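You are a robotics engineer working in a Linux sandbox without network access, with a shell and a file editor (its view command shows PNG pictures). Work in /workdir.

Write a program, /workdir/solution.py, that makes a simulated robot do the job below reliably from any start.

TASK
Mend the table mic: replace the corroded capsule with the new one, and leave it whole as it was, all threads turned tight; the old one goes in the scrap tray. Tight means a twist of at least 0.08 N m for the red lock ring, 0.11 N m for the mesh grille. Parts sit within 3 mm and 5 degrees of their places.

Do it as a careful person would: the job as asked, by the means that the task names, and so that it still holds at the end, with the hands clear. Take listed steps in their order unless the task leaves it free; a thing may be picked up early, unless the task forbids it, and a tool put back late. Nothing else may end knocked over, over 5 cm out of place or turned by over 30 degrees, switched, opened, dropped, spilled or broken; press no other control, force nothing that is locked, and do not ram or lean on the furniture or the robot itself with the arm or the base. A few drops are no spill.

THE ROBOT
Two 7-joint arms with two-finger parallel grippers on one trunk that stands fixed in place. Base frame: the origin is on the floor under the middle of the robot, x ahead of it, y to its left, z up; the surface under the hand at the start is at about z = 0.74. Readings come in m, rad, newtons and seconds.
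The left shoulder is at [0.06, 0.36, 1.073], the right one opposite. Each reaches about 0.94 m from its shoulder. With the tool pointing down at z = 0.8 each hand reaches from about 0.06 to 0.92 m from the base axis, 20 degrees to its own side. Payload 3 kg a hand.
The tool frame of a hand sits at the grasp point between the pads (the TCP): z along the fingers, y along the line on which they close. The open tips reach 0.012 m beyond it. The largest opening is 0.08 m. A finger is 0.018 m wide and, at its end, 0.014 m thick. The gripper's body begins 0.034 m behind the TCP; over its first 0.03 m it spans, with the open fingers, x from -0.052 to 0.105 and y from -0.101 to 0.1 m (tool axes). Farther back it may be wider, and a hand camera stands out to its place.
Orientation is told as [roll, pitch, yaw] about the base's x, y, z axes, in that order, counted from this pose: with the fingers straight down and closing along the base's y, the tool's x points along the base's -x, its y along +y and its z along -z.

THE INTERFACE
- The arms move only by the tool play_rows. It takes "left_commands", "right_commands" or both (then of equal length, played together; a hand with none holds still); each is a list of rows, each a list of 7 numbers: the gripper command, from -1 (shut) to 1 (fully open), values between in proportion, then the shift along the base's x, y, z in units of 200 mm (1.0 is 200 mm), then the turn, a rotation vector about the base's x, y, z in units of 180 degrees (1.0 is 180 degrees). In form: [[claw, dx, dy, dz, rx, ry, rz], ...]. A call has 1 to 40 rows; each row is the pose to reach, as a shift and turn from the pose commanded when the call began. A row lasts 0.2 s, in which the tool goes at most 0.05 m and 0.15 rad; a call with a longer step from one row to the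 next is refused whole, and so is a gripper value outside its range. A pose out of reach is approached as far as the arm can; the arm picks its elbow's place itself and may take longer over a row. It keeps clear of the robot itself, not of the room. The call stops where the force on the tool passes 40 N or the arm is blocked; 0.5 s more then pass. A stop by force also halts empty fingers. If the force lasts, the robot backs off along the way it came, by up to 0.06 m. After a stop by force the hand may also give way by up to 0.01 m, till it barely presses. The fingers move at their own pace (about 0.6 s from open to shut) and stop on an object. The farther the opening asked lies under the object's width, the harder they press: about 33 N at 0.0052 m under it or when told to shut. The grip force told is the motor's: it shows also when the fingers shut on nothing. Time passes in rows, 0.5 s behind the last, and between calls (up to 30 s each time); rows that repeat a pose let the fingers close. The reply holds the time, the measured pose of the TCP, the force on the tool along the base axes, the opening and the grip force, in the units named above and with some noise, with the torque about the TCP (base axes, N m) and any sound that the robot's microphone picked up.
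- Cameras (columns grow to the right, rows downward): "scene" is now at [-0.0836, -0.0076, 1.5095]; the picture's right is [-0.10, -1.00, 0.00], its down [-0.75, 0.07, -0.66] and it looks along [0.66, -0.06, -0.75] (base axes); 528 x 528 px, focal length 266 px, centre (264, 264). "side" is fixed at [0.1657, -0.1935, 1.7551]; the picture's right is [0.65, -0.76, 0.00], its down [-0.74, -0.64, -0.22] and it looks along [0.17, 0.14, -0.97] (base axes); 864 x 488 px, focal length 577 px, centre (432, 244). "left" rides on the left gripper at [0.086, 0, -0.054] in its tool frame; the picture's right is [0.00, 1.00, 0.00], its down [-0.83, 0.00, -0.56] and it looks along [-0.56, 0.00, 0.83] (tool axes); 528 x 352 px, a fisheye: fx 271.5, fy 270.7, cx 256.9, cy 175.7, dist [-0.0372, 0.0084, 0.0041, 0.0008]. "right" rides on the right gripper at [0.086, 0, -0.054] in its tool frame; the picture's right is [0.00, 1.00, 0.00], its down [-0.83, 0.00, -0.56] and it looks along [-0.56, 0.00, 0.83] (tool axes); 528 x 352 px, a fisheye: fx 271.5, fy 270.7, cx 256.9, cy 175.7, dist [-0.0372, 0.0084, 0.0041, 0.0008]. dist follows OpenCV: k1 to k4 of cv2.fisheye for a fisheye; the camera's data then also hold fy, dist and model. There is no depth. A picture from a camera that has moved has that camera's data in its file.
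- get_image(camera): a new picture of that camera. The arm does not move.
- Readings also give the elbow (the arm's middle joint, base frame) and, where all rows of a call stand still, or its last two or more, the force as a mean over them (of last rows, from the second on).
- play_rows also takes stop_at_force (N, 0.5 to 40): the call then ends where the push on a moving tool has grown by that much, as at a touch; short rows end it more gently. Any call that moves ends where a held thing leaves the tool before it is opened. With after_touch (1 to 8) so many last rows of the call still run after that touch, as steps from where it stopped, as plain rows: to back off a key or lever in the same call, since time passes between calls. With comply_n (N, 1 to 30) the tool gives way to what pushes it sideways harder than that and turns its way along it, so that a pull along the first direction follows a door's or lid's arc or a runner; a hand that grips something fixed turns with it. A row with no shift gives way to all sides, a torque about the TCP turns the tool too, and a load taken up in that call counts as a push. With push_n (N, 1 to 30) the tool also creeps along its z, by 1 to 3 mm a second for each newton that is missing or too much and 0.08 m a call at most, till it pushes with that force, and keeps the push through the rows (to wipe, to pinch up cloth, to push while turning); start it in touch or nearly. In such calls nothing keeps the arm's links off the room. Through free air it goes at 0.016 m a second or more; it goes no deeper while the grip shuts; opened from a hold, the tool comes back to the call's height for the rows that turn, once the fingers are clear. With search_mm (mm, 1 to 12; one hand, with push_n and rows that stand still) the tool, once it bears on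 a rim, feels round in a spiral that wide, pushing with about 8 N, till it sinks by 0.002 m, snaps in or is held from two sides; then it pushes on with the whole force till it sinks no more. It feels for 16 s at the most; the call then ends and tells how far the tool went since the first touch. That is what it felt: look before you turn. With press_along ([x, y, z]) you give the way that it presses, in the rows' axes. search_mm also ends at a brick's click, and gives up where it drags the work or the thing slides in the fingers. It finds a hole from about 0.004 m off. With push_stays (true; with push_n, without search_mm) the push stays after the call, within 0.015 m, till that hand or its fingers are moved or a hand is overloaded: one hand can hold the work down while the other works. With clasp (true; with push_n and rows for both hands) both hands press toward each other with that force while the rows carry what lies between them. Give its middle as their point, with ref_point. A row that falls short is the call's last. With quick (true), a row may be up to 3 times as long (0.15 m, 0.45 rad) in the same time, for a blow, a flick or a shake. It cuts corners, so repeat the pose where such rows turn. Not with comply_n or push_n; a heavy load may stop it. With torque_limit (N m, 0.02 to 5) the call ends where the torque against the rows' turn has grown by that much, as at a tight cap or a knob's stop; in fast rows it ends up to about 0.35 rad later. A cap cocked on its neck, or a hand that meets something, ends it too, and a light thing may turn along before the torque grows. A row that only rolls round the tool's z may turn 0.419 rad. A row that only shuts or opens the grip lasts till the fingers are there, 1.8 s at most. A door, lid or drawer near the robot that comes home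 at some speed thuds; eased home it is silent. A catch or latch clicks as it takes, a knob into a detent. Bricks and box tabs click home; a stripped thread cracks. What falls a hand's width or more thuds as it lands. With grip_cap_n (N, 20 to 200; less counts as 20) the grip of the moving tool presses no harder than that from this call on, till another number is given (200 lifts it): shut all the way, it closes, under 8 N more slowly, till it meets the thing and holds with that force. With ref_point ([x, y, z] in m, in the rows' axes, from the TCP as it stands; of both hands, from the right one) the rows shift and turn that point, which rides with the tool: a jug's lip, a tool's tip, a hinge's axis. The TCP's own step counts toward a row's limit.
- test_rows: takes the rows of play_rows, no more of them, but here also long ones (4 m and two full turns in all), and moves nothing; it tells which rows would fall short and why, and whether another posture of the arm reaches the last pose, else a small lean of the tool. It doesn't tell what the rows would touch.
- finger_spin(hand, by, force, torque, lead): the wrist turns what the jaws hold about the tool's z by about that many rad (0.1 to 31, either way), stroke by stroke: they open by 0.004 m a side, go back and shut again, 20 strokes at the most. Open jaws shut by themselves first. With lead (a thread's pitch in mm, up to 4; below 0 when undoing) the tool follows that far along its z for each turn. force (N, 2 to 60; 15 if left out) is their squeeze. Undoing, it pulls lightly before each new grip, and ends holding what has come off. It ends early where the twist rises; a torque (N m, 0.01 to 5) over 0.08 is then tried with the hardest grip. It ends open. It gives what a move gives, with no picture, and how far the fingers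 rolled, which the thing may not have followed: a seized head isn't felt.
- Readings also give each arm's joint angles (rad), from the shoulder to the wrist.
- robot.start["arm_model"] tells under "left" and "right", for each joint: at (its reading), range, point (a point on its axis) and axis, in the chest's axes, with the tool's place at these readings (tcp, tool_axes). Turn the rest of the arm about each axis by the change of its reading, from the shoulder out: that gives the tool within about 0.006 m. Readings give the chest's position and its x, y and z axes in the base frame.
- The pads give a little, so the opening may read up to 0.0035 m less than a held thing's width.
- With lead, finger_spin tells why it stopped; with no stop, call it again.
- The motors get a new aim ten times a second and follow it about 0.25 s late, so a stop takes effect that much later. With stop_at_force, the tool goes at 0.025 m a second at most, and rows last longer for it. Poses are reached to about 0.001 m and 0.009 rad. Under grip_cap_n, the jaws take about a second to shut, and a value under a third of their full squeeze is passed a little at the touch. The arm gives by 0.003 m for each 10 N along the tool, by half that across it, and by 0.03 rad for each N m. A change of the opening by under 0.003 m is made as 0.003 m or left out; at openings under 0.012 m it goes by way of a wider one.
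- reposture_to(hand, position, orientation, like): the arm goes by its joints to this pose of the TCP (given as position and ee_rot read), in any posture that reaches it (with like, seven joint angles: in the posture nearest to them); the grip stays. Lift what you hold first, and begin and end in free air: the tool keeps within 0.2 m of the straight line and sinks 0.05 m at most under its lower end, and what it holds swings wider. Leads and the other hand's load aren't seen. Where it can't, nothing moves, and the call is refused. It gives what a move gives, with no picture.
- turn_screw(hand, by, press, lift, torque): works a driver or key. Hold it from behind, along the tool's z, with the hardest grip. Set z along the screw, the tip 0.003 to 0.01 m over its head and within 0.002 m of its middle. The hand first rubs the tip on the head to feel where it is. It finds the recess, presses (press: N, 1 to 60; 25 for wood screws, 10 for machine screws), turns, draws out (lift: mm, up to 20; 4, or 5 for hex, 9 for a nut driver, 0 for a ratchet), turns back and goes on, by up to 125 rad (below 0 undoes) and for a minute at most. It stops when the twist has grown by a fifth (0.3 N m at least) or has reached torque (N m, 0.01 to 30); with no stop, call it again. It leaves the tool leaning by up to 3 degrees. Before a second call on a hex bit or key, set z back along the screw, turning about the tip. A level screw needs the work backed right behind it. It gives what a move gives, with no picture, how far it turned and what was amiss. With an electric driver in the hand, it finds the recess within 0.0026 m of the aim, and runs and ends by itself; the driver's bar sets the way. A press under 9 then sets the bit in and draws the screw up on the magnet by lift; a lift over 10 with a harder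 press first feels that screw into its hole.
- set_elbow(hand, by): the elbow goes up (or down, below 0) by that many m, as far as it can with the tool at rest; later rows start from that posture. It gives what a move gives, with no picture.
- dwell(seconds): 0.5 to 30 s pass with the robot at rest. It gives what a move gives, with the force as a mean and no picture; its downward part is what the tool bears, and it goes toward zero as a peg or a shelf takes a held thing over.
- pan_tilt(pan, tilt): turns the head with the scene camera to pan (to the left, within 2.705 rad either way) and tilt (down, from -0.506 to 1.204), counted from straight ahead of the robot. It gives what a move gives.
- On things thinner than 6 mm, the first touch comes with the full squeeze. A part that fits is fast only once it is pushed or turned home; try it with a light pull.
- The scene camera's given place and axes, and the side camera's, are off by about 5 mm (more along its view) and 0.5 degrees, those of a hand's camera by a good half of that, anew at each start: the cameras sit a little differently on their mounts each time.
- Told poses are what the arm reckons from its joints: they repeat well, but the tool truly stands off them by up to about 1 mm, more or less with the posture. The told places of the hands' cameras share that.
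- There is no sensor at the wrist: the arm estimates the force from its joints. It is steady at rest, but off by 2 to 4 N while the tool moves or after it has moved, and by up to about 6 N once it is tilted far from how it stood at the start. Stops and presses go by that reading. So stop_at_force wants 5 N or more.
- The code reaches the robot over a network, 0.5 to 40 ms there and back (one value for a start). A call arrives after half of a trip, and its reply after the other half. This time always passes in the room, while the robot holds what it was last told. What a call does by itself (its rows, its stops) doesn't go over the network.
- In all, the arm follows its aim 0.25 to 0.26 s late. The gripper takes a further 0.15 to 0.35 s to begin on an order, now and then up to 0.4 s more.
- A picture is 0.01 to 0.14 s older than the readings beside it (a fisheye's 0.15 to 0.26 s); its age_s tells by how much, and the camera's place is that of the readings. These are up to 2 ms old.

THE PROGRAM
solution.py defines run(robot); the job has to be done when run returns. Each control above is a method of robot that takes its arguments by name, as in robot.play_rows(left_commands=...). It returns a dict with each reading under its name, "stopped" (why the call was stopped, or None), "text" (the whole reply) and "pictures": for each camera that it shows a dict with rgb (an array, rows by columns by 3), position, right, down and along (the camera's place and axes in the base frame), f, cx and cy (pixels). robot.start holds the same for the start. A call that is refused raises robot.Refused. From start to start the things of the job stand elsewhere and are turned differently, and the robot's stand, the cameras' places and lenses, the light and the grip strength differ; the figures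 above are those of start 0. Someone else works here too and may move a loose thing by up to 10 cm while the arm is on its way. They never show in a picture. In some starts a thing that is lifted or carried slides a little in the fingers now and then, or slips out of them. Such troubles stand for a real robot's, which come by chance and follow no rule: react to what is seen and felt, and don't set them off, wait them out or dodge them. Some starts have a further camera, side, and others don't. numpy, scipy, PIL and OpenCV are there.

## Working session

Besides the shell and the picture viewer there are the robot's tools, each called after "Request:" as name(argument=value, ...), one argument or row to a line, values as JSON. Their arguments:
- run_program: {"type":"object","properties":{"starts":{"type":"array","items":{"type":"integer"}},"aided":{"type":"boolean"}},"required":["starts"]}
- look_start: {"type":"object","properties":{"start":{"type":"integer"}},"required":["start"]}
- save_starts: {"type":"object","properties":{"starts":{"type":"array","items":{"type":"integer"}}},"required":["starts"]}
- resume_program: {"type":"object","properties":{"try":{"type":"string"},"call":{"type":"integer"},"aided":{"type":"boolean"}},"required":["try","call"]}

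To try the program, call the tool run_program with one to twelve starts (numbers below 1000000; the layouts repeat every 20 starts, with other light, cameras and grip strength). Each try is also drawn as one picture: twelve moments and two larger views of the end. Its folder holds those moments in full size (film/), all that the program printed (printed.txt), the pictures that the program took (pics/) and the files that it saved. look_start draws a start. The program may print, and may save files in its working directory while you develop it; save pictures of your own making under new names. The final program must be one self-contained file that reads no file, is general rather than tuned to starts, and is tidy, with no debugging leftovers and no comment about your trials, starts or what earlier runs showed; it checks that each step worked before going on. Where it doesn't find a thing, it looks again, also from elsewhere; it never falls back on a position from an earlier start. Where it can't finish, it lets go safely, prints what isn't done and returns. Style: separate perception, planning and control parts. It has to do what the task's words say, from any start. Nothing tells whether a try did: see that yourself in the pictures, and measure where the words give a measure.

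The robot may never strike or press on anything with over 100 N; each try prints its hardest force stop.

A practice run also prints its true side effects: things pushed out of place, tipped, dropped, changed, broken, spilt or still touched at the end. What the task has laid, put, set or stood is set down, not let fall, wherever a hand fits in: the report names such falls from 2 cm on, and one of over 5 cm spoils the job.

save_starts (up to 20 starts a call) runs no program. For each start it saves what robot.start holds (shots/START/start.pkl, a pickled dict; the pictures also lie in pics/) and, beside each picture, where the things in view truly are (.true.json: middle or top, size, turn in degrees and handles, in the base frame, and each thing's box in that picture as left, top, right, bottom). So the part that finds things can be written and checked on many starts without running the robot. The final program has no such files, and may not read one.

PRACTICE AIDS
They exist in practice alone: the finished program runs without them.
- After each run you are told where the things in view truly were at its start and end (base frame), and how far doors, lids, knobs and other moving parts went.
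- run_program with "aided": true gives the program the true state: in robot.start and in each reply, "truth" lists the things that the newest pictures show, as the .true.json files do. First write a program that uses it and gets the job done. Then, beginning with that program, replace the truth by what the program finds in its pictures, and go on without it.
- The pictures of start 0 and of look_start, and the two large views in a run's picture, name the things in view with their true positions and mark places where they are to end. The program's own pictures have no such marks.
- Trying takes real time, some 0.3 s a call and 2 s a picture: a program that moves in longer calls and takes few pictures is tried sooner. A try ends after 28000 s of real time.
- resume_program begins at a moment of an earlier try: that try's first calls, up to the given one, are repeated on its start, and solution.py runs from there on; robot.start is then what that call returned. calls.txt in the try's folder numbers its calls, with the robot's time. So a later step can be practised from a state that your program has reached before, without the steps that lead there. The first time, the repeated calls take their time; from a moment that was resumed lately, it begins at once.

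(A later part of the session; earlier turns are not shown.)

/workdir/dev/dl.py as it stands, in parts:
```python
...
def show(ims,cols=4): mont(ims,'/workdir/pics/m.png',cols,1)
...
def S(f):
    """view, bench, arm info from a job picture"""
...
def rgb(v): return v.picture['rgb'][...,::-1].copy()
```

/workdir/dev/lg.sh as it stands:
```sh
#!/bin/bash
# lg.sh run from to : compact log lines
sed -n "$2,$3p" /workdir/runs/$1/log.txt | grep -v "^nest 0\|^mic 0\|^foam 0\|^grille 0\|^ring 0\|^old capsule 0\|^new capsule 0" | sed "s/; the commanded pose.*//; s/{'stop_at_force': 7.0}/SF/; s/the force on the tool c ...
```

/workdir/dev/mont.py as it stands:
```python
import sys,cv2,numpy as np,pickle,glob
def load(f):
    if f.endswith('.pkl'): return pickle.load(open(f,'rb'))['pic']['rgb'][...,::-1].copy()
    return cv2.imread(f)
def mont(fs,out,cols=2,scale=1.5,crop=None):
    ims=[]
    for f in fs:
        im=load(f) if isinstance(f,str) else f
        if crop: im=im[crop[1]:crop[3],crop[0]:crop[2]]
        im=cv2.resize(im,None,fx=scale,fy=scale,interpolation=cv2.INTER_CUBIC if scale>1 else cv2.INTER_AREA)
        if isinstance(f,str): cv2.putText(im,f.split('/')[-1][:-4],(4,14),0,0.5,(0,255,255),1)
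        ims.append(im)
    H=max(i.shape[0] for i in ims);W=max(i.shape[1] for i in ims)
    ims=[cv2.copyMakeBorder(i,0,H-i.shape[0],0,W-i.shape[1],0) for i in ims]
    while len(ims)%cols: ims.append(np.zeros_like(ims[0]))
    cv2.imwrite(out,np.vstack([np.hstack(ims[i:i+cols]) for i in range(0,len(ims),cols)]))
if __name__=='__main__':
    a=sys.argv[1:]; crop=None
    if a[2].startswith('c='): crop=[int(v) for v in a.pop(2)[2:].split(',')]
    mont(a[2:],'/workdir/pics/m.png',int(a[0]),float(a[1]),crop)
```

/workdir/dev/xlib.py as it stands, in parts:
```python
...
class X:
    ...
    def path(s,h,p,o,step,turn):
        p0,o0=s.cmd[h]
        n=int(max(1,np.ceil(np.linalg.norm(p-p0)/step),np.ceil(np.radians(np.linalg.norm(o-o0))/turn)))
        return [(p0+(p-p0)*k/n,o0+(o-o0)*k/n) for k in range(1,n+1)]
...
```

Request:
run_program(
  starts=[142,144,145,147,148,150,151,152,153,154,156,157],
  aided=true,
)

```text
start 142: the program ran to its end; ended at 607 s after 383 calls; force stops 0; side effects: none; picture: runs/021_start142/film.png
truly, at the start (base frame, m): new capsule middle [0.414, -0.297, 0.76], turned 146.0 degrees; mesh grille middle [0.32, -0.145, 0.868], turned -90.0 degrees; scrap tray top [0.475, 0.185, 0.753], turned -90.0 degrees; microphone leaflet middle [0.675, -0.025, 0.873], turned -90.0 degrees; blue project board middle [0.38, -0.025, 0.75], turned -90.0 degrees; table mic middle [0.32, -0.145, 0.8], turned -90.0 degrees; scrap tray middle [0.475, 0.185, 0.76], turned -90.0 degrees; cooler swing button middle [0.677, -0.669, 0.76], slid to -0.0 (shut 0.0, open 0.001); cooler cool button middle [0.648, -0.7, 0.76], slid to -0.0 (shut 0.0, open 0.001)
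truly, at the end (base frame, m): new capsule middle [0.318, -0.142, 0.86], turned -51.0 degrees; mesh grille middle [0.318, -0.142, 0.868], turned -24.0 degrees; corroded capsule middle [0.474, 0.185, 0.771], turned -90.0 degrees; scrap tray top [0.475, 0.185, 0.753], turned -90.0 degrees; teal band t-shirt middle [0.627, 0.569, 0.776], its own corners (two of the hem, then the upper outer ends) [[0.623, 0.648, 0.745], [0.631, 0.576, 0.745], [0.529, 0.52, 0.745], [0.704, 0.624, 0.745]], the middle of its top edge [0.604, 0.485, 0.749], 21% lying open; shirt basket middle [0.618, 0.572, 0.785], turned 180.0 degrees; cooler cool button middle [0.648, -0.7, 0.76], slid to -0.0 (shut 0.0, open 0.001); cooler speed button middle [0.618, -0.731, 0.76], slid to -0.0 (shut 0.0, open 0.001)
truly, parts that move: cooler swing button slides from 0 (shut) to 1 (open) mm: -0 at the start, -0 to -0 on the way, -0 at the end; cooler cool button slides from 0 (shut) to 1 (open) mm: -0 at the start, -0 to -0 on the way, -0 at the end; cooler speed button slides from 0 (shut) to 1 (open) mm: -0 at the start, -0 to -0 on the way, -0 at the end; seventh cooler louvre turns from 0 (shut) to 35 (open) degrees: 0 at the start, 0 to 0 on the way, 0 at the end
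The ring is tight at 0.40 N m.
The grille is tight at 0.50 N m.
The mic is mended.

start 144: the program ran to its end; ended at 739 s after 484 calls; force stops 0; side effects: none; picture: runs/021_start144/film.png
truly, at the start (base frame, m): new capsule middle [0.605, -0.251, 0.76], turned -135.0 degrees; mesh grille middle [0.47, -0.145, 0.868], turned -90.0 degrees; scrap tray top [0.625, 0.185, 0.753], turned -90.0 degrees; blue project board middle [0.53, -0.025, 0.75], turned -90.0 degrees; table mic middle [0.47, -0.145, 0.8], turned -90.0 degrees; scrap tray middle [0.625, 0.185, 0.76], turned -90.0 degrees; microphone leaflet middle [0.825, -0.025, 0.873], turned -90.0 degrees
truly, at the end (base frame, m): new capsule middle [0.468, -0.143, 0.86], turned -86.0 degrees; mesh grille middle [0.468, -0.143, 0.868], turned -39.0 degrees; corroded capsule middle [0.622, 0.185, 0.771], turned -91.0 degrees; scrap tray top [0.625, 0.185, 0.753], turned -90.0 degrees
Setback: the new capsule cannot be gripped the right way
The ring is tight at 0.32 N m.
The grille is tight at 0.58 N m.
The mic is mended.

start 145: the program ran to its end; ended at 633 s after 396 calls; force stops 1, the hardest at 40 N; side effects: none; picture: runs/021_start145/film.png
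truly, at the start (base frame, m): new capsule middle [0.483, -0.285, 0.76], turned 126.0 degrees; mesh grille middle [0.42, -0.145, 0.868], turned -90.0 degrees; scrap tray top [0.575, 0.185, 0.753], turned -90.0 degrees; scrap tray middle [0.575, 0.185, 0.76], turned -90.0 degrees; microphone leaflet middle [0.775, -0.025, 0.873], turned -90.0 degrees; blue project board middle [0.48, -0.025, 0.75], turned -90.0 degrees; table mic middle [0.42, -0.145, 0.8], turned -90.0 degrees
truly, at the end (base frame, m): new capsule middle [0.419, -0.143, 0.86], turned -65.0 degrees; mesh grille middle [0.419, -0.143, 0.868], turned -35.0 degrees; corroded capsule middle [0.573, 0.19, 0.771], turned -90.0 degrees; scrap tray top [0.575, 0.185, 0.753], turned -90.0 degrees; teal band t-shirt middle [0.727, 0.569, 0.776], its own corners (two of the hem, then the upper outer ends) [[0.723, 0.648, 0.745], [0.731, 0.576, 0.745], [0.629, 0.52, 0.745], [0.804, 0.624, 0.745]], the middle of its top edge [0.704, 0.485, 0.749], 21% lying open; shirt basket middle [0.718, 0.572, 0.785], turned 180.0 degrees
Setback: the grille slipped out of the fingers
The ring is tight at 0.33 N m.
The grille is tight at 0.29 N m.
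The mic is mended.

start 147: the program ran to its end; ended at 890 s after 600 calls; force stops 0; side effects: mic grille is still touched; picture: runs/021_start147/film.png
truly, at the start (base frame, m): new capsule middle [0.465, -0.277, 0.76], turned 168.0 degrees; mesh grille middle [0.32, -0.195, 0.868], turned -90.0 degrees; scrap tray top [0.475, 0.135, 0.753], turned -90.0 degrees; microphone leaflet middle [0.675, -0.075, 0.873], turned -90.0 degrees; scrap tray middle [0.475, 0.135, 0.76], turned -90.0 degrees; blue project board middle [0.38, -0.075, 0.75], turned -90.0 degrees; table mic middle [0.32, -0.195, 0.8], turned -90.0 degrees
truly, at the end (base frame, m): yellow foam liner middle [0.321, -0.196, 0.874], turned 111.0 degrees; new capsule middle [0.321, -0.196, 0.86], turned -67.0 degrees; red lock ring middle [0.321, -0.196, 0.852], turned -27.0 degrees; mesh grille middle [0.174, -0.022, 0.771], turned -134.0 degrees; corroded capsule middle [0.473, 0.126, 0.771], turned -90.0 degrees; scrap tray top [0.475, 0.135, 0.753], turned -90.0 degrees; teal band t-shirt middle [0.627, 0.519, 0.776], its own corners (two of the hem, then the upper outer ends) [[0.623, 0.598, 0.745], [0.631, 0.526, 0.745], [0.529, 0.47, 0.745], [0.704, 0.574, 0.745]], the middle of its top edge [0.604, 0.435, 0.749], 21% lying open; shirt basket middle [0.618, 0.522, 0.785], turned 180.0 degrees
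The ring is tight at 0.41 N m.
Setback: the grille slipped out of the fingers
Setback: the grille is not to be found
Setback: the grille is no longer where it was
Setback: the grille is no longer where it was
Setback: the grille is no longer where it was
Setback: the grille is no longer where it was
Not done: the grille has not been fitted.

start 148: the program ran to its end; ended at 595 s after 379 calls; force stops 0; side effects: none; picture: runs/021_start148/film.png
truly, at the start (base frame, m): new capsule middle [0.465, -0.192, 0.76], turned 116.0 degrees; mesh grille middle [0.32, -0.095, 0.868], turned -90.0 degrees; scrap tray top [0.475, 0.235, 0.753], turned -90.0 degrees; blue project board middle [0.38, 0.025, 0.75], turned -90.0 degrees; table mic middle [0.32, -0.095, 0.8], turned -90.0 degrees; microphone leaflet middle [0.675, 0.025, 0.873], turned -90.0 degrees; scrap tray middle [0.475, 0.235, 0.76], turned -90.0 degrees
truly, at the end (base frame, m): new capsule middle [0.32, -0.097, 0.86], turned -52.0 degrees; mesh grille middle [0.32, -0.097, 0.868], turned -29.0 degrees; corroded capsule middle [0.475, 0.23, 0.771], turned -90.0 degrees; scrap tray top [0.475, 0.234, 0.753], turned -90.0 degrees; teal band t-shirt middle [0.627, 0.619, 0.776], its own corners (two of the hem, then the upper outer ends) [[0.623, 0.698, 0.745], [0.631, 0.626, 0.745], [0.529, 0.57, 0.745], [0.704, 0.674, 0.745]], the middle of its top edge [0.604, 0.535, 0.749], 21% lying open; shirt basket middle [0.618, 0.622, 0.785], turned 180.0 degrees; cooler speed button middle [0.618, -0.681, 0.76], slid to -0.0 (shut 0.0, open 0.001); cooler power button middle [0.589, -0.713, 0.76], slid to -0.0 (shut 0.0, open 0.001); cooler cool button middle [0.648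, -0.65, 0.76], slid to -0.0 (shut 0.0, open 0.001); cooler swing button middle [0.677, -0.619, 0.76], slid to -0.0 (shut 0.0, open 0.001); scrap tray middle [0.475, 0.234, 0.76], turned -90.0 degrees
truly, parts that move: cooler speed button slides from 0 (shut) to 1 (open) mm: -0 at the start, -0 to -0 on the way, -0 at the end; cooler power button slides from 0 (shut) to 1 (open) mm: -0 at the start, -0 to -0 on the way, -0 at the end; cooler cool button slides from 0 (shut) to 1 (open) mm: -0 at the start, -0 to -0 on the way, -0 at the end; cooler swing button slides from 0 (shut) to 1 (open) mm: -0 at the start, -0 to -0 on the way, -0 at the end
The ring is tight at 0.29 N m.
The grille is tight at 0.35 N m.
The mic is mended.

start 150: the program ran to its end; ended at 465 s after 292 calls; force stops 0; side effects: none; picture: runs/021_start150/film.png
truly, at the start (base frame, m): new capsule middle [0.479, -0.105, 0.76], turned -49.0 degrees; mesh grille middle [0.37, 0.005, 0.868], turned -90.0 degrees; scrap tray top [0.525, 0.335, 0.753], turned -90.0 degrees; scrap tray middle [0.525, 0.335, 0.76], turned -90.0 degrees; microphone leaflet middle [0.725, 0.125, 0.873], turned -90.0 degrees; blue project board middle [0.43, 0.125, 0.75], turned -90.0 degrees; table mic middle [0.37, 0.005, 0.8], turned -90.0 degrees
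truly, at the end (base frame, m): yellow foam liner middle [0.433, 0.369, 0.764], turned -90.0 degrees; new capsule middle [0.325, 0.155, 0.767], turned 153.0 degrees; red lock ring middle [0.407, 0.267, 0.756], turned -38.0 degrees; mesh grille middle [0.487, 0.14, 0.783], turned -38.0 degrees; corroded capsule middle [0.53, 0.337, 0.771], turned -88.0 degrees; scrap tray top [0.525, 0.335, 0.753], turned -90.0 degrees; scrap tray middle [0.525, 0.335, 0.76], turned -90.0 degrees; cooler power button middle [0.639, -0.613, 0.76], slid to -0.0 (shut 0.0, open 0.001); cooler speed button middle [0.668, -0.581, 0.76], slid to -0.0 (shut 0.0, open 0.001); cooler cool button middle [0.698, -0.55, 0.76], slid to -0.0 (shut 0.0, open 0.001)
truly, parts that move: cooler speed button slides from 0 (shut) to 1 (open) mm: -0 at the start, -0 to -0 on the way, -0 at the end; cooler cool button slides from 0 (shut) to 1 (open) mm: -0 at the start, -0 to -0 on the way, -0 at the end; cooler power button slides from 0 (shut) to 1 (open) mm: -0 at the start, -0 to -0 on the way, -0 at the end
Setback: the new capsule slipped out of the fingers
Setback: the new capsule slipped out of the fingers
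Setback: the fingers did not close on the new capsule
Setback: the fingers did not close on the new capsule
Setback: the fingers did not close on the new capsule
Setback: the fingers did not close on the new capsule
Not done: the new capsule has not been fitted; the ring has not been fitted; the foam has not been fitted; the grille has not been fitted.

start 151: the program ran to its end; ended at 275 s after 171 calls; force stops 0; side effects: none; picture: runs/021_start151/film.png
truly, at the start (base frame, m): new capsule middle [0.632, -0.15, 0.76], turned 146.0 degrees; mesh grille middle [0.47, 0.005, 0.868], turned -90.0 degrees; scrap tray top [0.625, 0.335, 0.753], turned -90.0 degrees; scrap tray middle [0.625, 0.335, 0.76], turned -90.0 degrees; table mic middle [0.47, 0.005, 0.8], turned -90.0 degrees; blue project board middle [0.53, 0.125, 0.75], turned -90.0 degrees; microphone leaflet middle [0.825, 0.125, 0.873], turned -90.0 degrees
truly, at the end (base frame, m): yellow foam liner middle [0.502, 0.363, 0.764], turned -89.0 degrees; new capsule middle [0.633, -0.149, 0.76], turned 100.0 degrees; red lock ring middle [0.636, 0.211, 0.756], turned -77.0 degrees; mesh grille middle [0.476, 0.211, 0.783], turned -15.0 degrees; corroded capsule middle [0.624, 0.332, 0.771], turned -90.0 degrees; scrap tray top [0.625, 0.335, 0.753], turned -90.0 degrees; scrap tray middle [0.625, 0.335, 0.76], turned -90.0 degrees
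Setback: the new capsule is no longer where it was
Setback: no pose for the next step is within reach
Setback: no pose for the next step is within reach
Setback: no pose for the next step is within reach
Setback: no pose for the next step is within reach
Setback: no pose for the next step is within reach
Not done: the new capsule has not been fitted; the ring has not been fitted; the foam has not been fitted; the grille has not been fitted.

start 152: the program ran to its end; ended at 605 s after 381 calls; force stops 0; side effects: none; picture: runs/021_start152/film.png
truly, at the start (base frame, m): new capsule middle [0.555, -0.191, 0.76], turned 144.0 degrees; mesh grille middle [0.47, -0.045, 0.868], turned -90.0 degrees; scrap tray top [0.625, 0.285, 0.753], turned -90.0 degrees; blue project board middle [0.53, 0.075, 0.75], turned -90.0 degrees; table mic middle [0.47, -0.045, 0.8], turned -90.0 degrees; scrap tray middle [0.625, 0.285, 0.76], turned -90.0 degrees; microphone leaflet middle [0.825, 0.075, 0.873], turned -90.0 degrees
truly, at the end (base frame, m): new capsule middle [0.47, -0.045, 0.86], turned -48.0 degrees; mesh grille middle [0.47, -0.045, 0.868], turned -45.0 degrees; corroded capsule middle [0.621, 0.28, 0.771], turned -89.0 degrees; scrap tray top [0.625, 0.285, 0.753], turned -90.0 degrees
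Setback: the foam does not come off
The ring is tight at 0.48 N m.
The grille is tight at 0.48 N m.
The mic is mended.

start 153: the program ran to its end; ended at 915 s after 662 calls; force stops 1, the hardest at 40 N; side effects: none; picture: runs/021_start153/film.png
truly, at the start (base frame, m): new capsule middle [0.454, -0.144, 0.76], turned -109.0 degrees; mesh grille middle [0.32, 0.005, 0.868], turned -90.0 degrees; scrap tray top [0.475, 0.335, 0.753], turned -90.0 degrees; microphone leaflet middle [0.675, 0.125, 0.873], turned -90.0 degrees; scrap tray middle [0.475, 0.335, 0.76], turned -90.0 degrees; cooler swing button middle [0.677, -0.519, 0.76], slid to -0.0 (shut 0.0, open 0.001); cooler cool button middle [0.648, -0.55, 0.76], slid to -0.0 (shut 0.0, open 0.001); blue project board middle [0.38, 0.125, 0.75], turned -90.0 degrees; cooler speed button middle [0.618, -0.582, 0.76], slid to -0.0 (shut 0.0, open 0.001)
truly, at the end (base frame, m): new capsule middle [0.322, 0.004, 0.86], turned 67.0 degrees; mesh grille middle [0.322, 0.004, 0.868], turned -40.0 degrees; corroded capsule middle [0.47, 0.332, 0.771], turned -90.0 degrees; scrap tray top [0.476, 0.334, 0.753], turned -90.0 degrees; scrap tray middle [0.476, 0.334, 0.76], turned -90.0 degrees; cooler power button middle [0.589, -0.613, 0.76], slid to -0.0 (shut 0.0, open 0.001); cooler speed button middle [0.618, -0.582, 0.76], slid to -0.0 (shut 0.0, open 0.001); cooler cool button middle [0.648, -0.55, 0.76], slid to -0.0 (shut 0.0, open 0.001); cooler swing button middle [0.677, -0.519, 0.76], slid to -0.0 (shut 0.0, open 0.001); teal band t-shirt middle [0.628, 0.719, 0.776], its own corners (two of the hem, then the upper outer ends) [[0.623, 0.798, 0.745], [0.631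, 0.726, 0.745], [0.529, 0.669, 0.745], [0.704, 0.773, 0.745]], the middle of its top edge [0.605, 0.635, 0.749], 21% lying open; shirt basket middle [0.618, 0.722, 0.785], turned 180.0 degrees
truly, parts that move: cooler swing button slides from 0 (shut) to 1 (open) mm: -0 at the start, -0 to -0 on the way, -0 at the end; cooler cool button slides from 0 (shut) to 1 (open) mm: -0 at the start, -0 to -0 on the way, -0 at the end; cooler speed button slides from 0 (shut) to 1 (open) mm: -0 at the start, -0 to -0 on the way, -0 at the end; cooler power button slides from 0 (shut) to 1 (open) mm: -0 at the start, -0 to -0 on the way, -0 at the end; seventh cooler louvre turns from 0 (shut) to 35 (open) degrees: 0 at the start, 0 to 0 on the way, 0 at the end; sixth cooler louvre turns from 0 (shut) to 35 (open) degrees: 0 at the start, 0 to 0 on the way, 0 at the end
The ring is tight at 0.49 N m.
Setback: the left hand was stopped in row 12 (left hand): the force on the tool passed its limit at 40 N (the readings are from after the stop); the commanded pose is now the measured one
Setback: the grille is no longer where it was
The grille is tight at 0.50 N m.
The mic is mended.

start 154: the program ran to its end; ended at 641 s after 402 calls; force stops 0; side effects: none; picture: runs/021_start154/film.png
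truly, at the start (base frame, m): new capsule middle [0.495, -0.368, 0.751], turned -154.0 degrees; mesh grille middle [0.32, -0.145, 0.868], turned -90.0 degrees; scrap tray top [0.475, 0.185, 0.753], turned -90.0 degrees; microphone leaflet middle [0.675, -0.025, 0.873], turned -90.0 degrees; blue project board middle [0.38, -0.025, 0.75], turned -90.0 degrees; scrap tray middle [0.475, 0.185, 0.76], turned -90.0 degrees; table mic middle [0.32, -0.145, 0.8], turned -90.0 degrees
truly, at the end (base frame, m): new capsule middle [0.319, -0.14, 0.86], turned 70.0 degrees; mesh grille middle [0.319, -0.14, 0.868], turned -41.0 degrees; corroded capsule middle [0.472, 0.188, 0.771], turned -84.0 degrees; scrap tray top [0.475, 0.185, 0.753], turned -90.0 degrees; teal band t-shirt middle [0.627, 0.569, 0.776], its own corners (two of the hem, then the upper outer ends) [[0.623, 0.648, 0.745], [0.631, 0.576, 0.745], [0.529, 0.52, 0.745], [0.704, 0.624, 0.745]], the middle of its top edge [0.604, 0.485, 0.749], 21% lying open; shirt basket middle [0.618, 0.572, 0.785], turned 180.0 degrees; cooler cool button middle [0.648, -0.7, 0.76], slid to -0.0 (shut 0.0, open 0.001); cooler speed button middle [0.618, -0.731, 0.76], slid to -0.0 (shut 0.0, open 0.001); cooler swing button middle [0.677, -0.669, 0.76], slid to -0.0 (shut 0.0, open 0.001)
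truly, parts that move: cooler cool button slides from 0 (shut) to 1 (open) mm: -0 at the start, -0 to -0 on the way, -0 at the end; cooler speed button slides from 0 (shut) to 1 (open) mm: -0 at the start, -0 to -0 on the way, -0 at the end; cooler swing button slides from 0 (shut) to 1 (open) mm: -0 at the start, -0 to -0 on the way, -0 at the end; seventh cooler louvre turns from 0 (shut) to 35 (open) degrees: 0 at the start, 0 to 0 on the way, 0 at the end; sixth cooler louvre turns from 0 (shut) to 35 (open) degrees: 0 at the start, 0 to 0 on the way, 0 at the end; fifth cooler louvre turns from 0 (shut) to 35 (open) degrees: 0 at the start, 0 to 0 on the way, 0 at the end
The ring is tight at 0.37 N m.
The grille is tight at 0.37 N m.
The mic is mended.

start 156: the program ran to its end; ended at 242 s after 181 calls; force stops 0; side effects: none; picture: runs/021_start156/film.png
truly, at the start (base frame, m): new capsule middle [0.476, -0.202, 0.76], turned 177.0 degrees; mesh grille middle [0.37, -0.095, 0.868], turned -90.0 degrees; scrap tray top [0.525, 0.235, 0.753], turned -90.0 degrees; microphone leaflet middle [0.725, 0.025, 0.873], turned -90.0 degrees; scrap tray middle [0.525, 0.235, 0.76], turned -90.0 degrees; table mic middle [0.37, -0.095, 0.8], turned -90.0 degrees
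truly, at the end (base frame, m): new capsule middle [0.476, -0.203, 0.76], turned -133.0 degrees; mesh grille middle [0.37, -0.095, 0.871], turned -25.0 degrees; scrap tray top [0.525, 0.235, 0.753], turned -90.0 degrees; teal band t-shirt middle [0.678, 0.619, 0.776], its own corners (two of the hem, then the upper outer ends) [[0.673, 0.698, 0.745], [0.681, 0.626, 0.745], [0.579, 0.569, 0.745], [0.754, 0.673, 0.745]], the middle of its top edge [0.654, 0.535, 0.749], 21% lying open; shirt basket middle [0.668, 0.622, 0.785], turned 180.0 degrees; cooler power button middle [0.639, -0.713, 0.76], slid to -0.0 (shut 0.0, open 0.001); scrap tray middle [0.525, 0.235, 0.76], turned -90.0 degrees; cooler speed button middle [0.668, -0.682, 0.76], slid to -0.0 (shut 0.0, open 0.001)
truly, parts that move: cooler power button slides from 0 (shut) to 1 (open) mm: -0 at the start, -0 to -0 on the way, -0 at the end; cooler speed button slides from 0 (shut) to 1 (open) mm: -0 at the start, -0 to -0 on the way, -0 at the end
Setback: the grille slipped out of the fingers
Setback: the mic is not to be seen from above
Setback: the mic is not to be seen from above
Setback: the mic is not to be seen from above
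Setback: the mic is not to be seen from above
Setback: the mic is not to be seen from above
Not done: the old capsule is not in the tray; the new capsule has not been fitted; the ring has not been fitted; the foam has not been fitted; the grille has not been fitted.

start 157: the program ran to its end; ended at 901 s after 547 calls; force stops 0; side effects: none; picture: runs/021_start157/film.png
truly, at the start (base frame, m): new capsule middle [0.534, -0.183, 0.76], turned -90.0 degrees; mesh grille middle [0.37, -0.095, 0.868], turned -90.0 degrees; scrap tray top [0.525, 0.235, 0.753], turned -90.0 degrees; microphone leaflet middle [0.725, 0.025, 0.873], turned -90.0 degrees; scrap tray middle [0.525, 0.235, 0.76], turned -90.0 degrees; blue project board middle [0.43, 0.025, 0.75], turned -90.0 degrees; table mic middle [0.37, -0.095, 0.8], turned -90.0 degrees
truly, at the end (base frame, m): new capsule middle [0.372, -0.097, 0.86], turned 19.0 degrees; mesh grille middle [0.372, -0.097, 0.868], turned -34.0 degrees; corroded capsule middle [0.527, 0.235, 0.771], turned -82.0 degrees; scrap tray top [0.525, 0.234, 0.753], turned -90.0 degrees; teal band t-shirt middle [0.678, 0.619, 0.776], its own corners (two of the hem, then the upper outer ends) [[0.673, 0.698, 0.745], [0.681, 0.626, 0.745], [0.579, 0.569, 0.745], [0.754, 0.673, 0.745]], the middle of its top edge [0.654, 0.535, 0.749], 21% lying open; shirt basket middle [0.668, 0.622, 0.785], turned 180.0 degrees; cooler power button middle [0.639, -0.713, 0.76], slid to -0.0 (shut 0.0, open 0.001); scrap tray middle [0.525, 0.234, 0.76], turned -90.0 degrees; cooler speed button middle [0.668, -0.682, 0.76], slid to -0.0 (shut 0.0, open 0.001)
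truly, parts that move: cooler speed button slides from 0 (shut) to 1 (open) mm: -0 at the start, -0 to -0 on the way, -0 at the end; cooler power button slides from 0 (shut) to 1 (open) mm: -0 at the start, -0 to -0 on the way, -0 at the end
Setback: the new capsule is no longer where it was
Setback: the new capsule is no longer where it was
Setback: the new capsule is no longer where it was
Setback: the fingers did not close on the new capsule
Setback: the new capsule is no longer where it was
The ring is tight at 0.29 N m.
The grille is tight at 0.36 N m.
The mic is mended.
```

```bash
cd /workdir; for s in 145 147 156; do echo == $s; n=$(grep -n '!!!!!' runs/021_start$s/log.txt | head -1 | cut -d: -f1); dev/lg.sh 021_start$s $((n-9)) $((n+9)) 260; done
```

```text
== 145
lifted 0.543 [ 0.    0.75 -1.  ]
#62 105.4 l 7 [0.4187, -0.1444, 0.9588] [37.6, 0.0, -0.1] F [0.7, 0.1, -0.7] Tz 0.13 w 0.0435 g 38.3   
#64 107.9 l 9 [0.3658, 0.0416, 0.9576] [29.5, -0.1, 0.4] F [2.42, -0.74, -1.29] Tz 0.1 w 0.0435 g 38.6   
#65 pic x015 left 
      T yellow foam liner [0.42, -0.145, 0.874] yaw -90.0 tilt 0
      T red lock ring [0.42, -0.145, 0.852] yaw -90.0 tilt 0
      T mesh grille [0.366, 0.042, 0.945] yaw -32.0 tilt 0
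#67 109.4 l 3 [0.3657, 0.0427, 0.9587] [29.5, 0.2, 0.0] F [2.76, -1.66, -1.31] Tz 0.15 w 0.0435 g 38.8   
#68 111.7 l 8 [0.3666, 0.0415, 0.8211] [29.4, 0.2, -0.1] F [0.9, -0.4, 0.9] Tz -0.06 w 0.0454 g 0.2  ['stopped in row 8  the force on the tool passed its limit at 40 N (the readings are from after the stop)
!!!!! the grille slipped out of the fingers
#69 113.1 l 1 [0.3673, 0.0405, 0.822] [29.4, 0.2, -0.1] F [1.85, -1.29, 0.25] Tz 0.03 w 0.0603 g 0.1   
#71 117.9 l 21 [0.4172, 0.5089, 1.0943] [-0.1, 0.1, 0.1] F [2.47, -0.19, 0.62] Tz -0.07 w 0.0603 g 0.2   
#72 119.0 l 1 [0.4172, 0.5089, 1.0943] [-0.1, 0.1, 0.1] F [2.16, -0.97, 0.43] Tz -0.07 w 0.0799 g 0.0   
===== search ['grille']
#74 123.8 l 21 [0.3809, -0.1447, 0.9433] [0.2, -20.0, 0.2] F [1.61, -1.66, 0.91] Tz 0.09 w 0.0799 g 0.1   
#75 pic x016 left 
      T mesh grille [0.368, 0.04, 0.783] yaw -34.0 tilt 0
== 147
#321 504.6 l 10 [0.2683, -0.0213, 0.8515] [0.0, -0.2, 0.1] F [-0.46, -0.19, 0.34] Tz -0.08 w 0.0476 g 0.1   
#322 505.7 l 1 [0.2682, -0.0213, 0.8515] [0.0, -0.2, 0.1] F [-0.49, -0.36, 0.81] Tz -0.06 w 0.0597 g 0.1   
#323 pic x057 left 
#325 507.8 l 3 [0.2682, -0.0223, 0.8517] [0.0, -0.2, 0.1] F [-0.17, -0.36, 0.24] Tz -0.08 w 0.0597 g 0.2   
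#326 510.7 l 12 [0.2681, -0.0221, 0.7965] [0.1, -0.2, 0.1] F [0.8, 0.2, 0.8] Tz -0.03 w 0.0597 g 0.1 SF  
#327 512.5 l 1 [0.268, -0.022, 0.7964] [0.1, -0.2, 0.1] F [0.8, 0.28, 0.95] Tz -0.05 w 0.0429 g 32.9   
#328 515.0 l 10 [0.2688, -0.0215, 0.958] [0.0, -0.1, 0.1] F [0.3, 0.0, -0.9] Tz -0.24 w 0.0339 g 0.1   
!!!!! the grille slipped out of the fingers
#329 516.2 l 1 [0.2683, -0.0216, 0.9577] [0.0, -0.1, 0.1] F [0.26, -0.03, -0.47] Tz -0.23 w 0.0491 g 0.1   
#331 520.5 l 19 [0.4173, 0.5081, 1.0924] [-0.1, -0.2, 0.0] F [-0.67, -0.52, 0.12] Tz -0.09 w 0.0491 g 0.1   
#332 521.4 l 1 [0.4173, 0.5082, 1.0925] [-0.1, -0.2, 0.0] F [-0.75, -1.03, -0.04] Tz -0.07 w 0.08 g 0.0   
===== search ['grille']
#334 526.5 l 23 [0.2808, -0.1965, 0.9435] [0.0, -19.8, -0.2] F [0.88, -0.03, -0.28] Tz -0.1 w 0.08 g 0.2   
#335 pic x058 left 
      T mesh grille [0.174, -0.022, 0.771] yaw -138.0 tilt 163
== 156
#56 89.8 l 18 [0.3697, -0.0952, 0.8844] [43.3, -0.2, 0.1] F [0.9, -2.1, 0.6] Tz -0.03 w 0.0426 g 42.1   
#57 93.7 l 15 [0.3694, -0.0952, 0.8848] [114.8, 0.0, -0.3] F [0.2, -0.1, -2.0] Tz 0.06 w 0.0576 g 0.0   
#58 95.5 l 1 [0.3699, -0.0952, 0.8847] [115.0, -0.1, 0.1] F [0.24, -0.92, -0.81] Tz -0.09 w 0.0435 g 42.5   
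#59 99.7 l 18 [0.3698, -0.095, 0.8855] [36.1, 0.0, 0.2] F [0.2, -3.2, 0.0] Tz 0.18 w 0.0435 g 41.9   
#60 101.6 l 7 [0.3699, -0.0949, 0.8929] [35.9, -0.1, 0.2] F [0.05, -2.68, -2.94] Tz -0.08 w 0.0435 g 42.0   
#61 pic x014 left 
      T mesh grille [0.37, -0.095, 0.878] yaw -24.0 tilt 0
lifted 0.592 [-0.75 -0.75  0.  ]
#62 102.8 l 7 [0.3698, -0.0953, 0.9317] [35.9, -0.1, 0.1] F [0.4, -3.1, -0.5] Tz -0.22 w 0.0336 g 0.0  ['stopped in row 5  the held thing left the tool
!!!!! the grille slipped out of the fingers
#63 104.2 l 1 [0.3699, -0.0953, 0.9317] [35.9, -0.1, 0.2] F [0.39, -3.18, -0.67] Tz -0.2 w 0.0486 g 0.1   
#65 108.7 l 20 [0.4198, 0.5092, 1.0947] [0.1, 0.0, 0.0] F [0.09, -1.82, -0.69] Tz 0.03 w 0.0486 g 0.1   
#66 109.9 l 1 [0.4198, 0.5092, 1.0947] [0.1, 0.0, 0.0] F [0.06, -1.93, -0.39] Tz 0.02 w 0.0794 g 0.0   
===== search ['grille']
#68 114.4 l 20 [0.3311, -0.095, 0.9448] [0.1, -20.2, 0.0] F [0.34, -1.55, 0.34] Tz -0.04 w 0.0794 g 0.0   
#69 pic x015 left 
      T mesh grille [0.37, -0.095, 0.871] yaw -25.0 tilt 0
```

```bash
cd /workdir; n=$(grep -n '!!!!!' runs/021_start156/log.txt | head -1 | cut -d: -f1); sed -n "$((n+9)),$((n+40))p" runs/021_start156/log.txt | cut -c1-150; python3 - <<'EOF'
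import sys; sys.path.insert(0,'/workdir/dev')
from dl import *
ims=[rgb(S(f)[0]) for f in ('021_start156/x015','021_start156/x016','021_start156/x017','021_start147/x058')]
fs=sorted(glob.glob('/workdir/runs/021_start147/x*.pkl'))
ims+=[rgb(S(f[14:-4])[0]) for f in fs[-2:]]
show(ims,2)
EOF
```

```text
nest 0.623 0.875 [(0.54, [0.0, 0.0, 1.0]), (0.55, [0.0, 0.0, 1.0]), (0.05, [0.0, 0.0, 1.0])]
mic 0.171 0.653 [-0.002  0.     0.   ]
#71 117.6 l 11 [0.4511, 0.0248, 1.0596] [-0.2, 29.8, -0.1] F [0.72, -0.23, 0.08] Tz -0.1 w 0.0794 g 0.0   
#72 pic x016 left 
mic 0.248 0.637 [ 0.001  0.001 -0.   ]
new capsule 0.274 0.647 [(0.16, [-1.0, 0.2, -0.1]), (0.17, [-1.0, 0.2, -0.1]), (0.18, [-1.0, 0.0, -0.1]), (0.12, [0.0, 0.0, 1.0])]
nest 0.720 0.932 [(0.67, [0.0, 0.0, 1.0]), (0.67, [0.0, 0.0, 1.0]), (0.08, [0.0, 0.0, 1.0])]
#74 122.8 l 21 [0.3909, -0.0651, 0.9451] [-126.0, -19.7, -0.1] F [-0.25, 0.17, 0.83] Tz 0.01 w 0.0794 g 0.1   
#75 pic x017 left 
new capsule 0.406 0.929 [(0.37, [-1.0, 0.1, -0.1]), (0.36, [-1.0, 0.1, -0.1]), (0.38, [-1.0, 0.1, -0.1]), (0.18, [-1.0, -0.1, -0.1])]
nest 0.688 0.949 [(0.65, [0.0, 0.0, 1.0]), (0.65, [0.0, 0.0, 1.0])]
mic 0.163 0.639 [ 0.  0. -0.]
#77 128.0 l 21 [0.45, 0.0255, 1.0594] [0.0, 30.3, 0.3] F [3.11, 0.13, -0.98] Tz -0.14 w 0.0794 g 0.0   
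#78 pic x018 left 
mic 0.243 0.663 [-0.     0.001 -0.   ]
new capsule 0.264 0.804 [(0.18, [-1.0, 0.2, -0.1]), (0.2, [-1.0, 0.0, -0.1]), (0.21, [-1.0, 0.0, -0.1]), (0.19, [-1.0, -0.1, -0.1])]
nest 0.670 0.909 [(0.61, [0.0, 0.0, 1.0]), (0.61, [0.0, 0.0, 1.0]), (0.07, [0.0, 0.0, 1.0])]
#80 130.1 l 6 [0.4046, 0.0262, 1.0189] [-0.2, 20.1, -0.2] F [2.15, 0.78, 0.31] Tz 0.13 w 0.0794 g 0.1   
#81 pic x019 left 
grille 0.375 0.615 [(0.19, [1.0, 0.0, -0.0]), (0.23, [0.0, 0.0, 1.0]), (0.22, [-0.9, -0.4, 0.0]), (0.2, [-1.0, -0.2, -0.0])]
===== take_off ['foam']
#83 132.6 l 8 [0.3688, -0.0958, 0.936] [-0.2, 0.0, 0.1] F [0.68, -0.98, 0.37] Tz -0.12 w 0.0794 g 0.2   
#84 pic x020 left 
new capsule 0.437 0.678 [(0.29, [-1.0, 0.1, -0.1]), (0.27, [-1.0, 0.1, -0.1]), (0.3, [-1.0, 0.1, -0.1]), (0.13, [-1.0, -0.2, -0.1])]
nest 0.671 0.943 [(0.63, [0.0, 0.0, 1.0]), (0.63, [0.0, 0.0, 1.0]), (0.04, [0.0, 0.0, 1.0])]
grille 0.380 0.686 [(0.26, [0.0, 0.0, 1.0]), (0.25, [-0.5, -0.9, 0.0]), (0.14, [-0.1, -1.0, -0.0]), (0.18, [0.1, -1.0, -0.0])]
mic 0.172 0.662 [ 0.001  0.    -0.   ]
#86 135.8 l 9 [0.4484, 0.0259, 1.0592] [0.0, 30.0, -0.1] F [0.41, 0.12, -0.31] Tz -0.14 w 0.0794 g 0.1   
#87 pic x021 left 
mic 0.247 0.641 [-0.     0.001 -0.   ]
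new capsule 0.286 0.667 [(0.17, [-1.0, 0.0, -0.1]), (0.19, [-1.0, 0.2, -0.1]), (0.16, [-1.0, 0.0, -0.1]), (0.1, [-0.9, 0.4, -0.1])]
nest 0.687 0.932 [(0.64, [0.0, 0.0, 1.0]), (0.64, [0.0, 0.0, 1.0]), (0.08, [0.0, 0.0, 1.0])]
```

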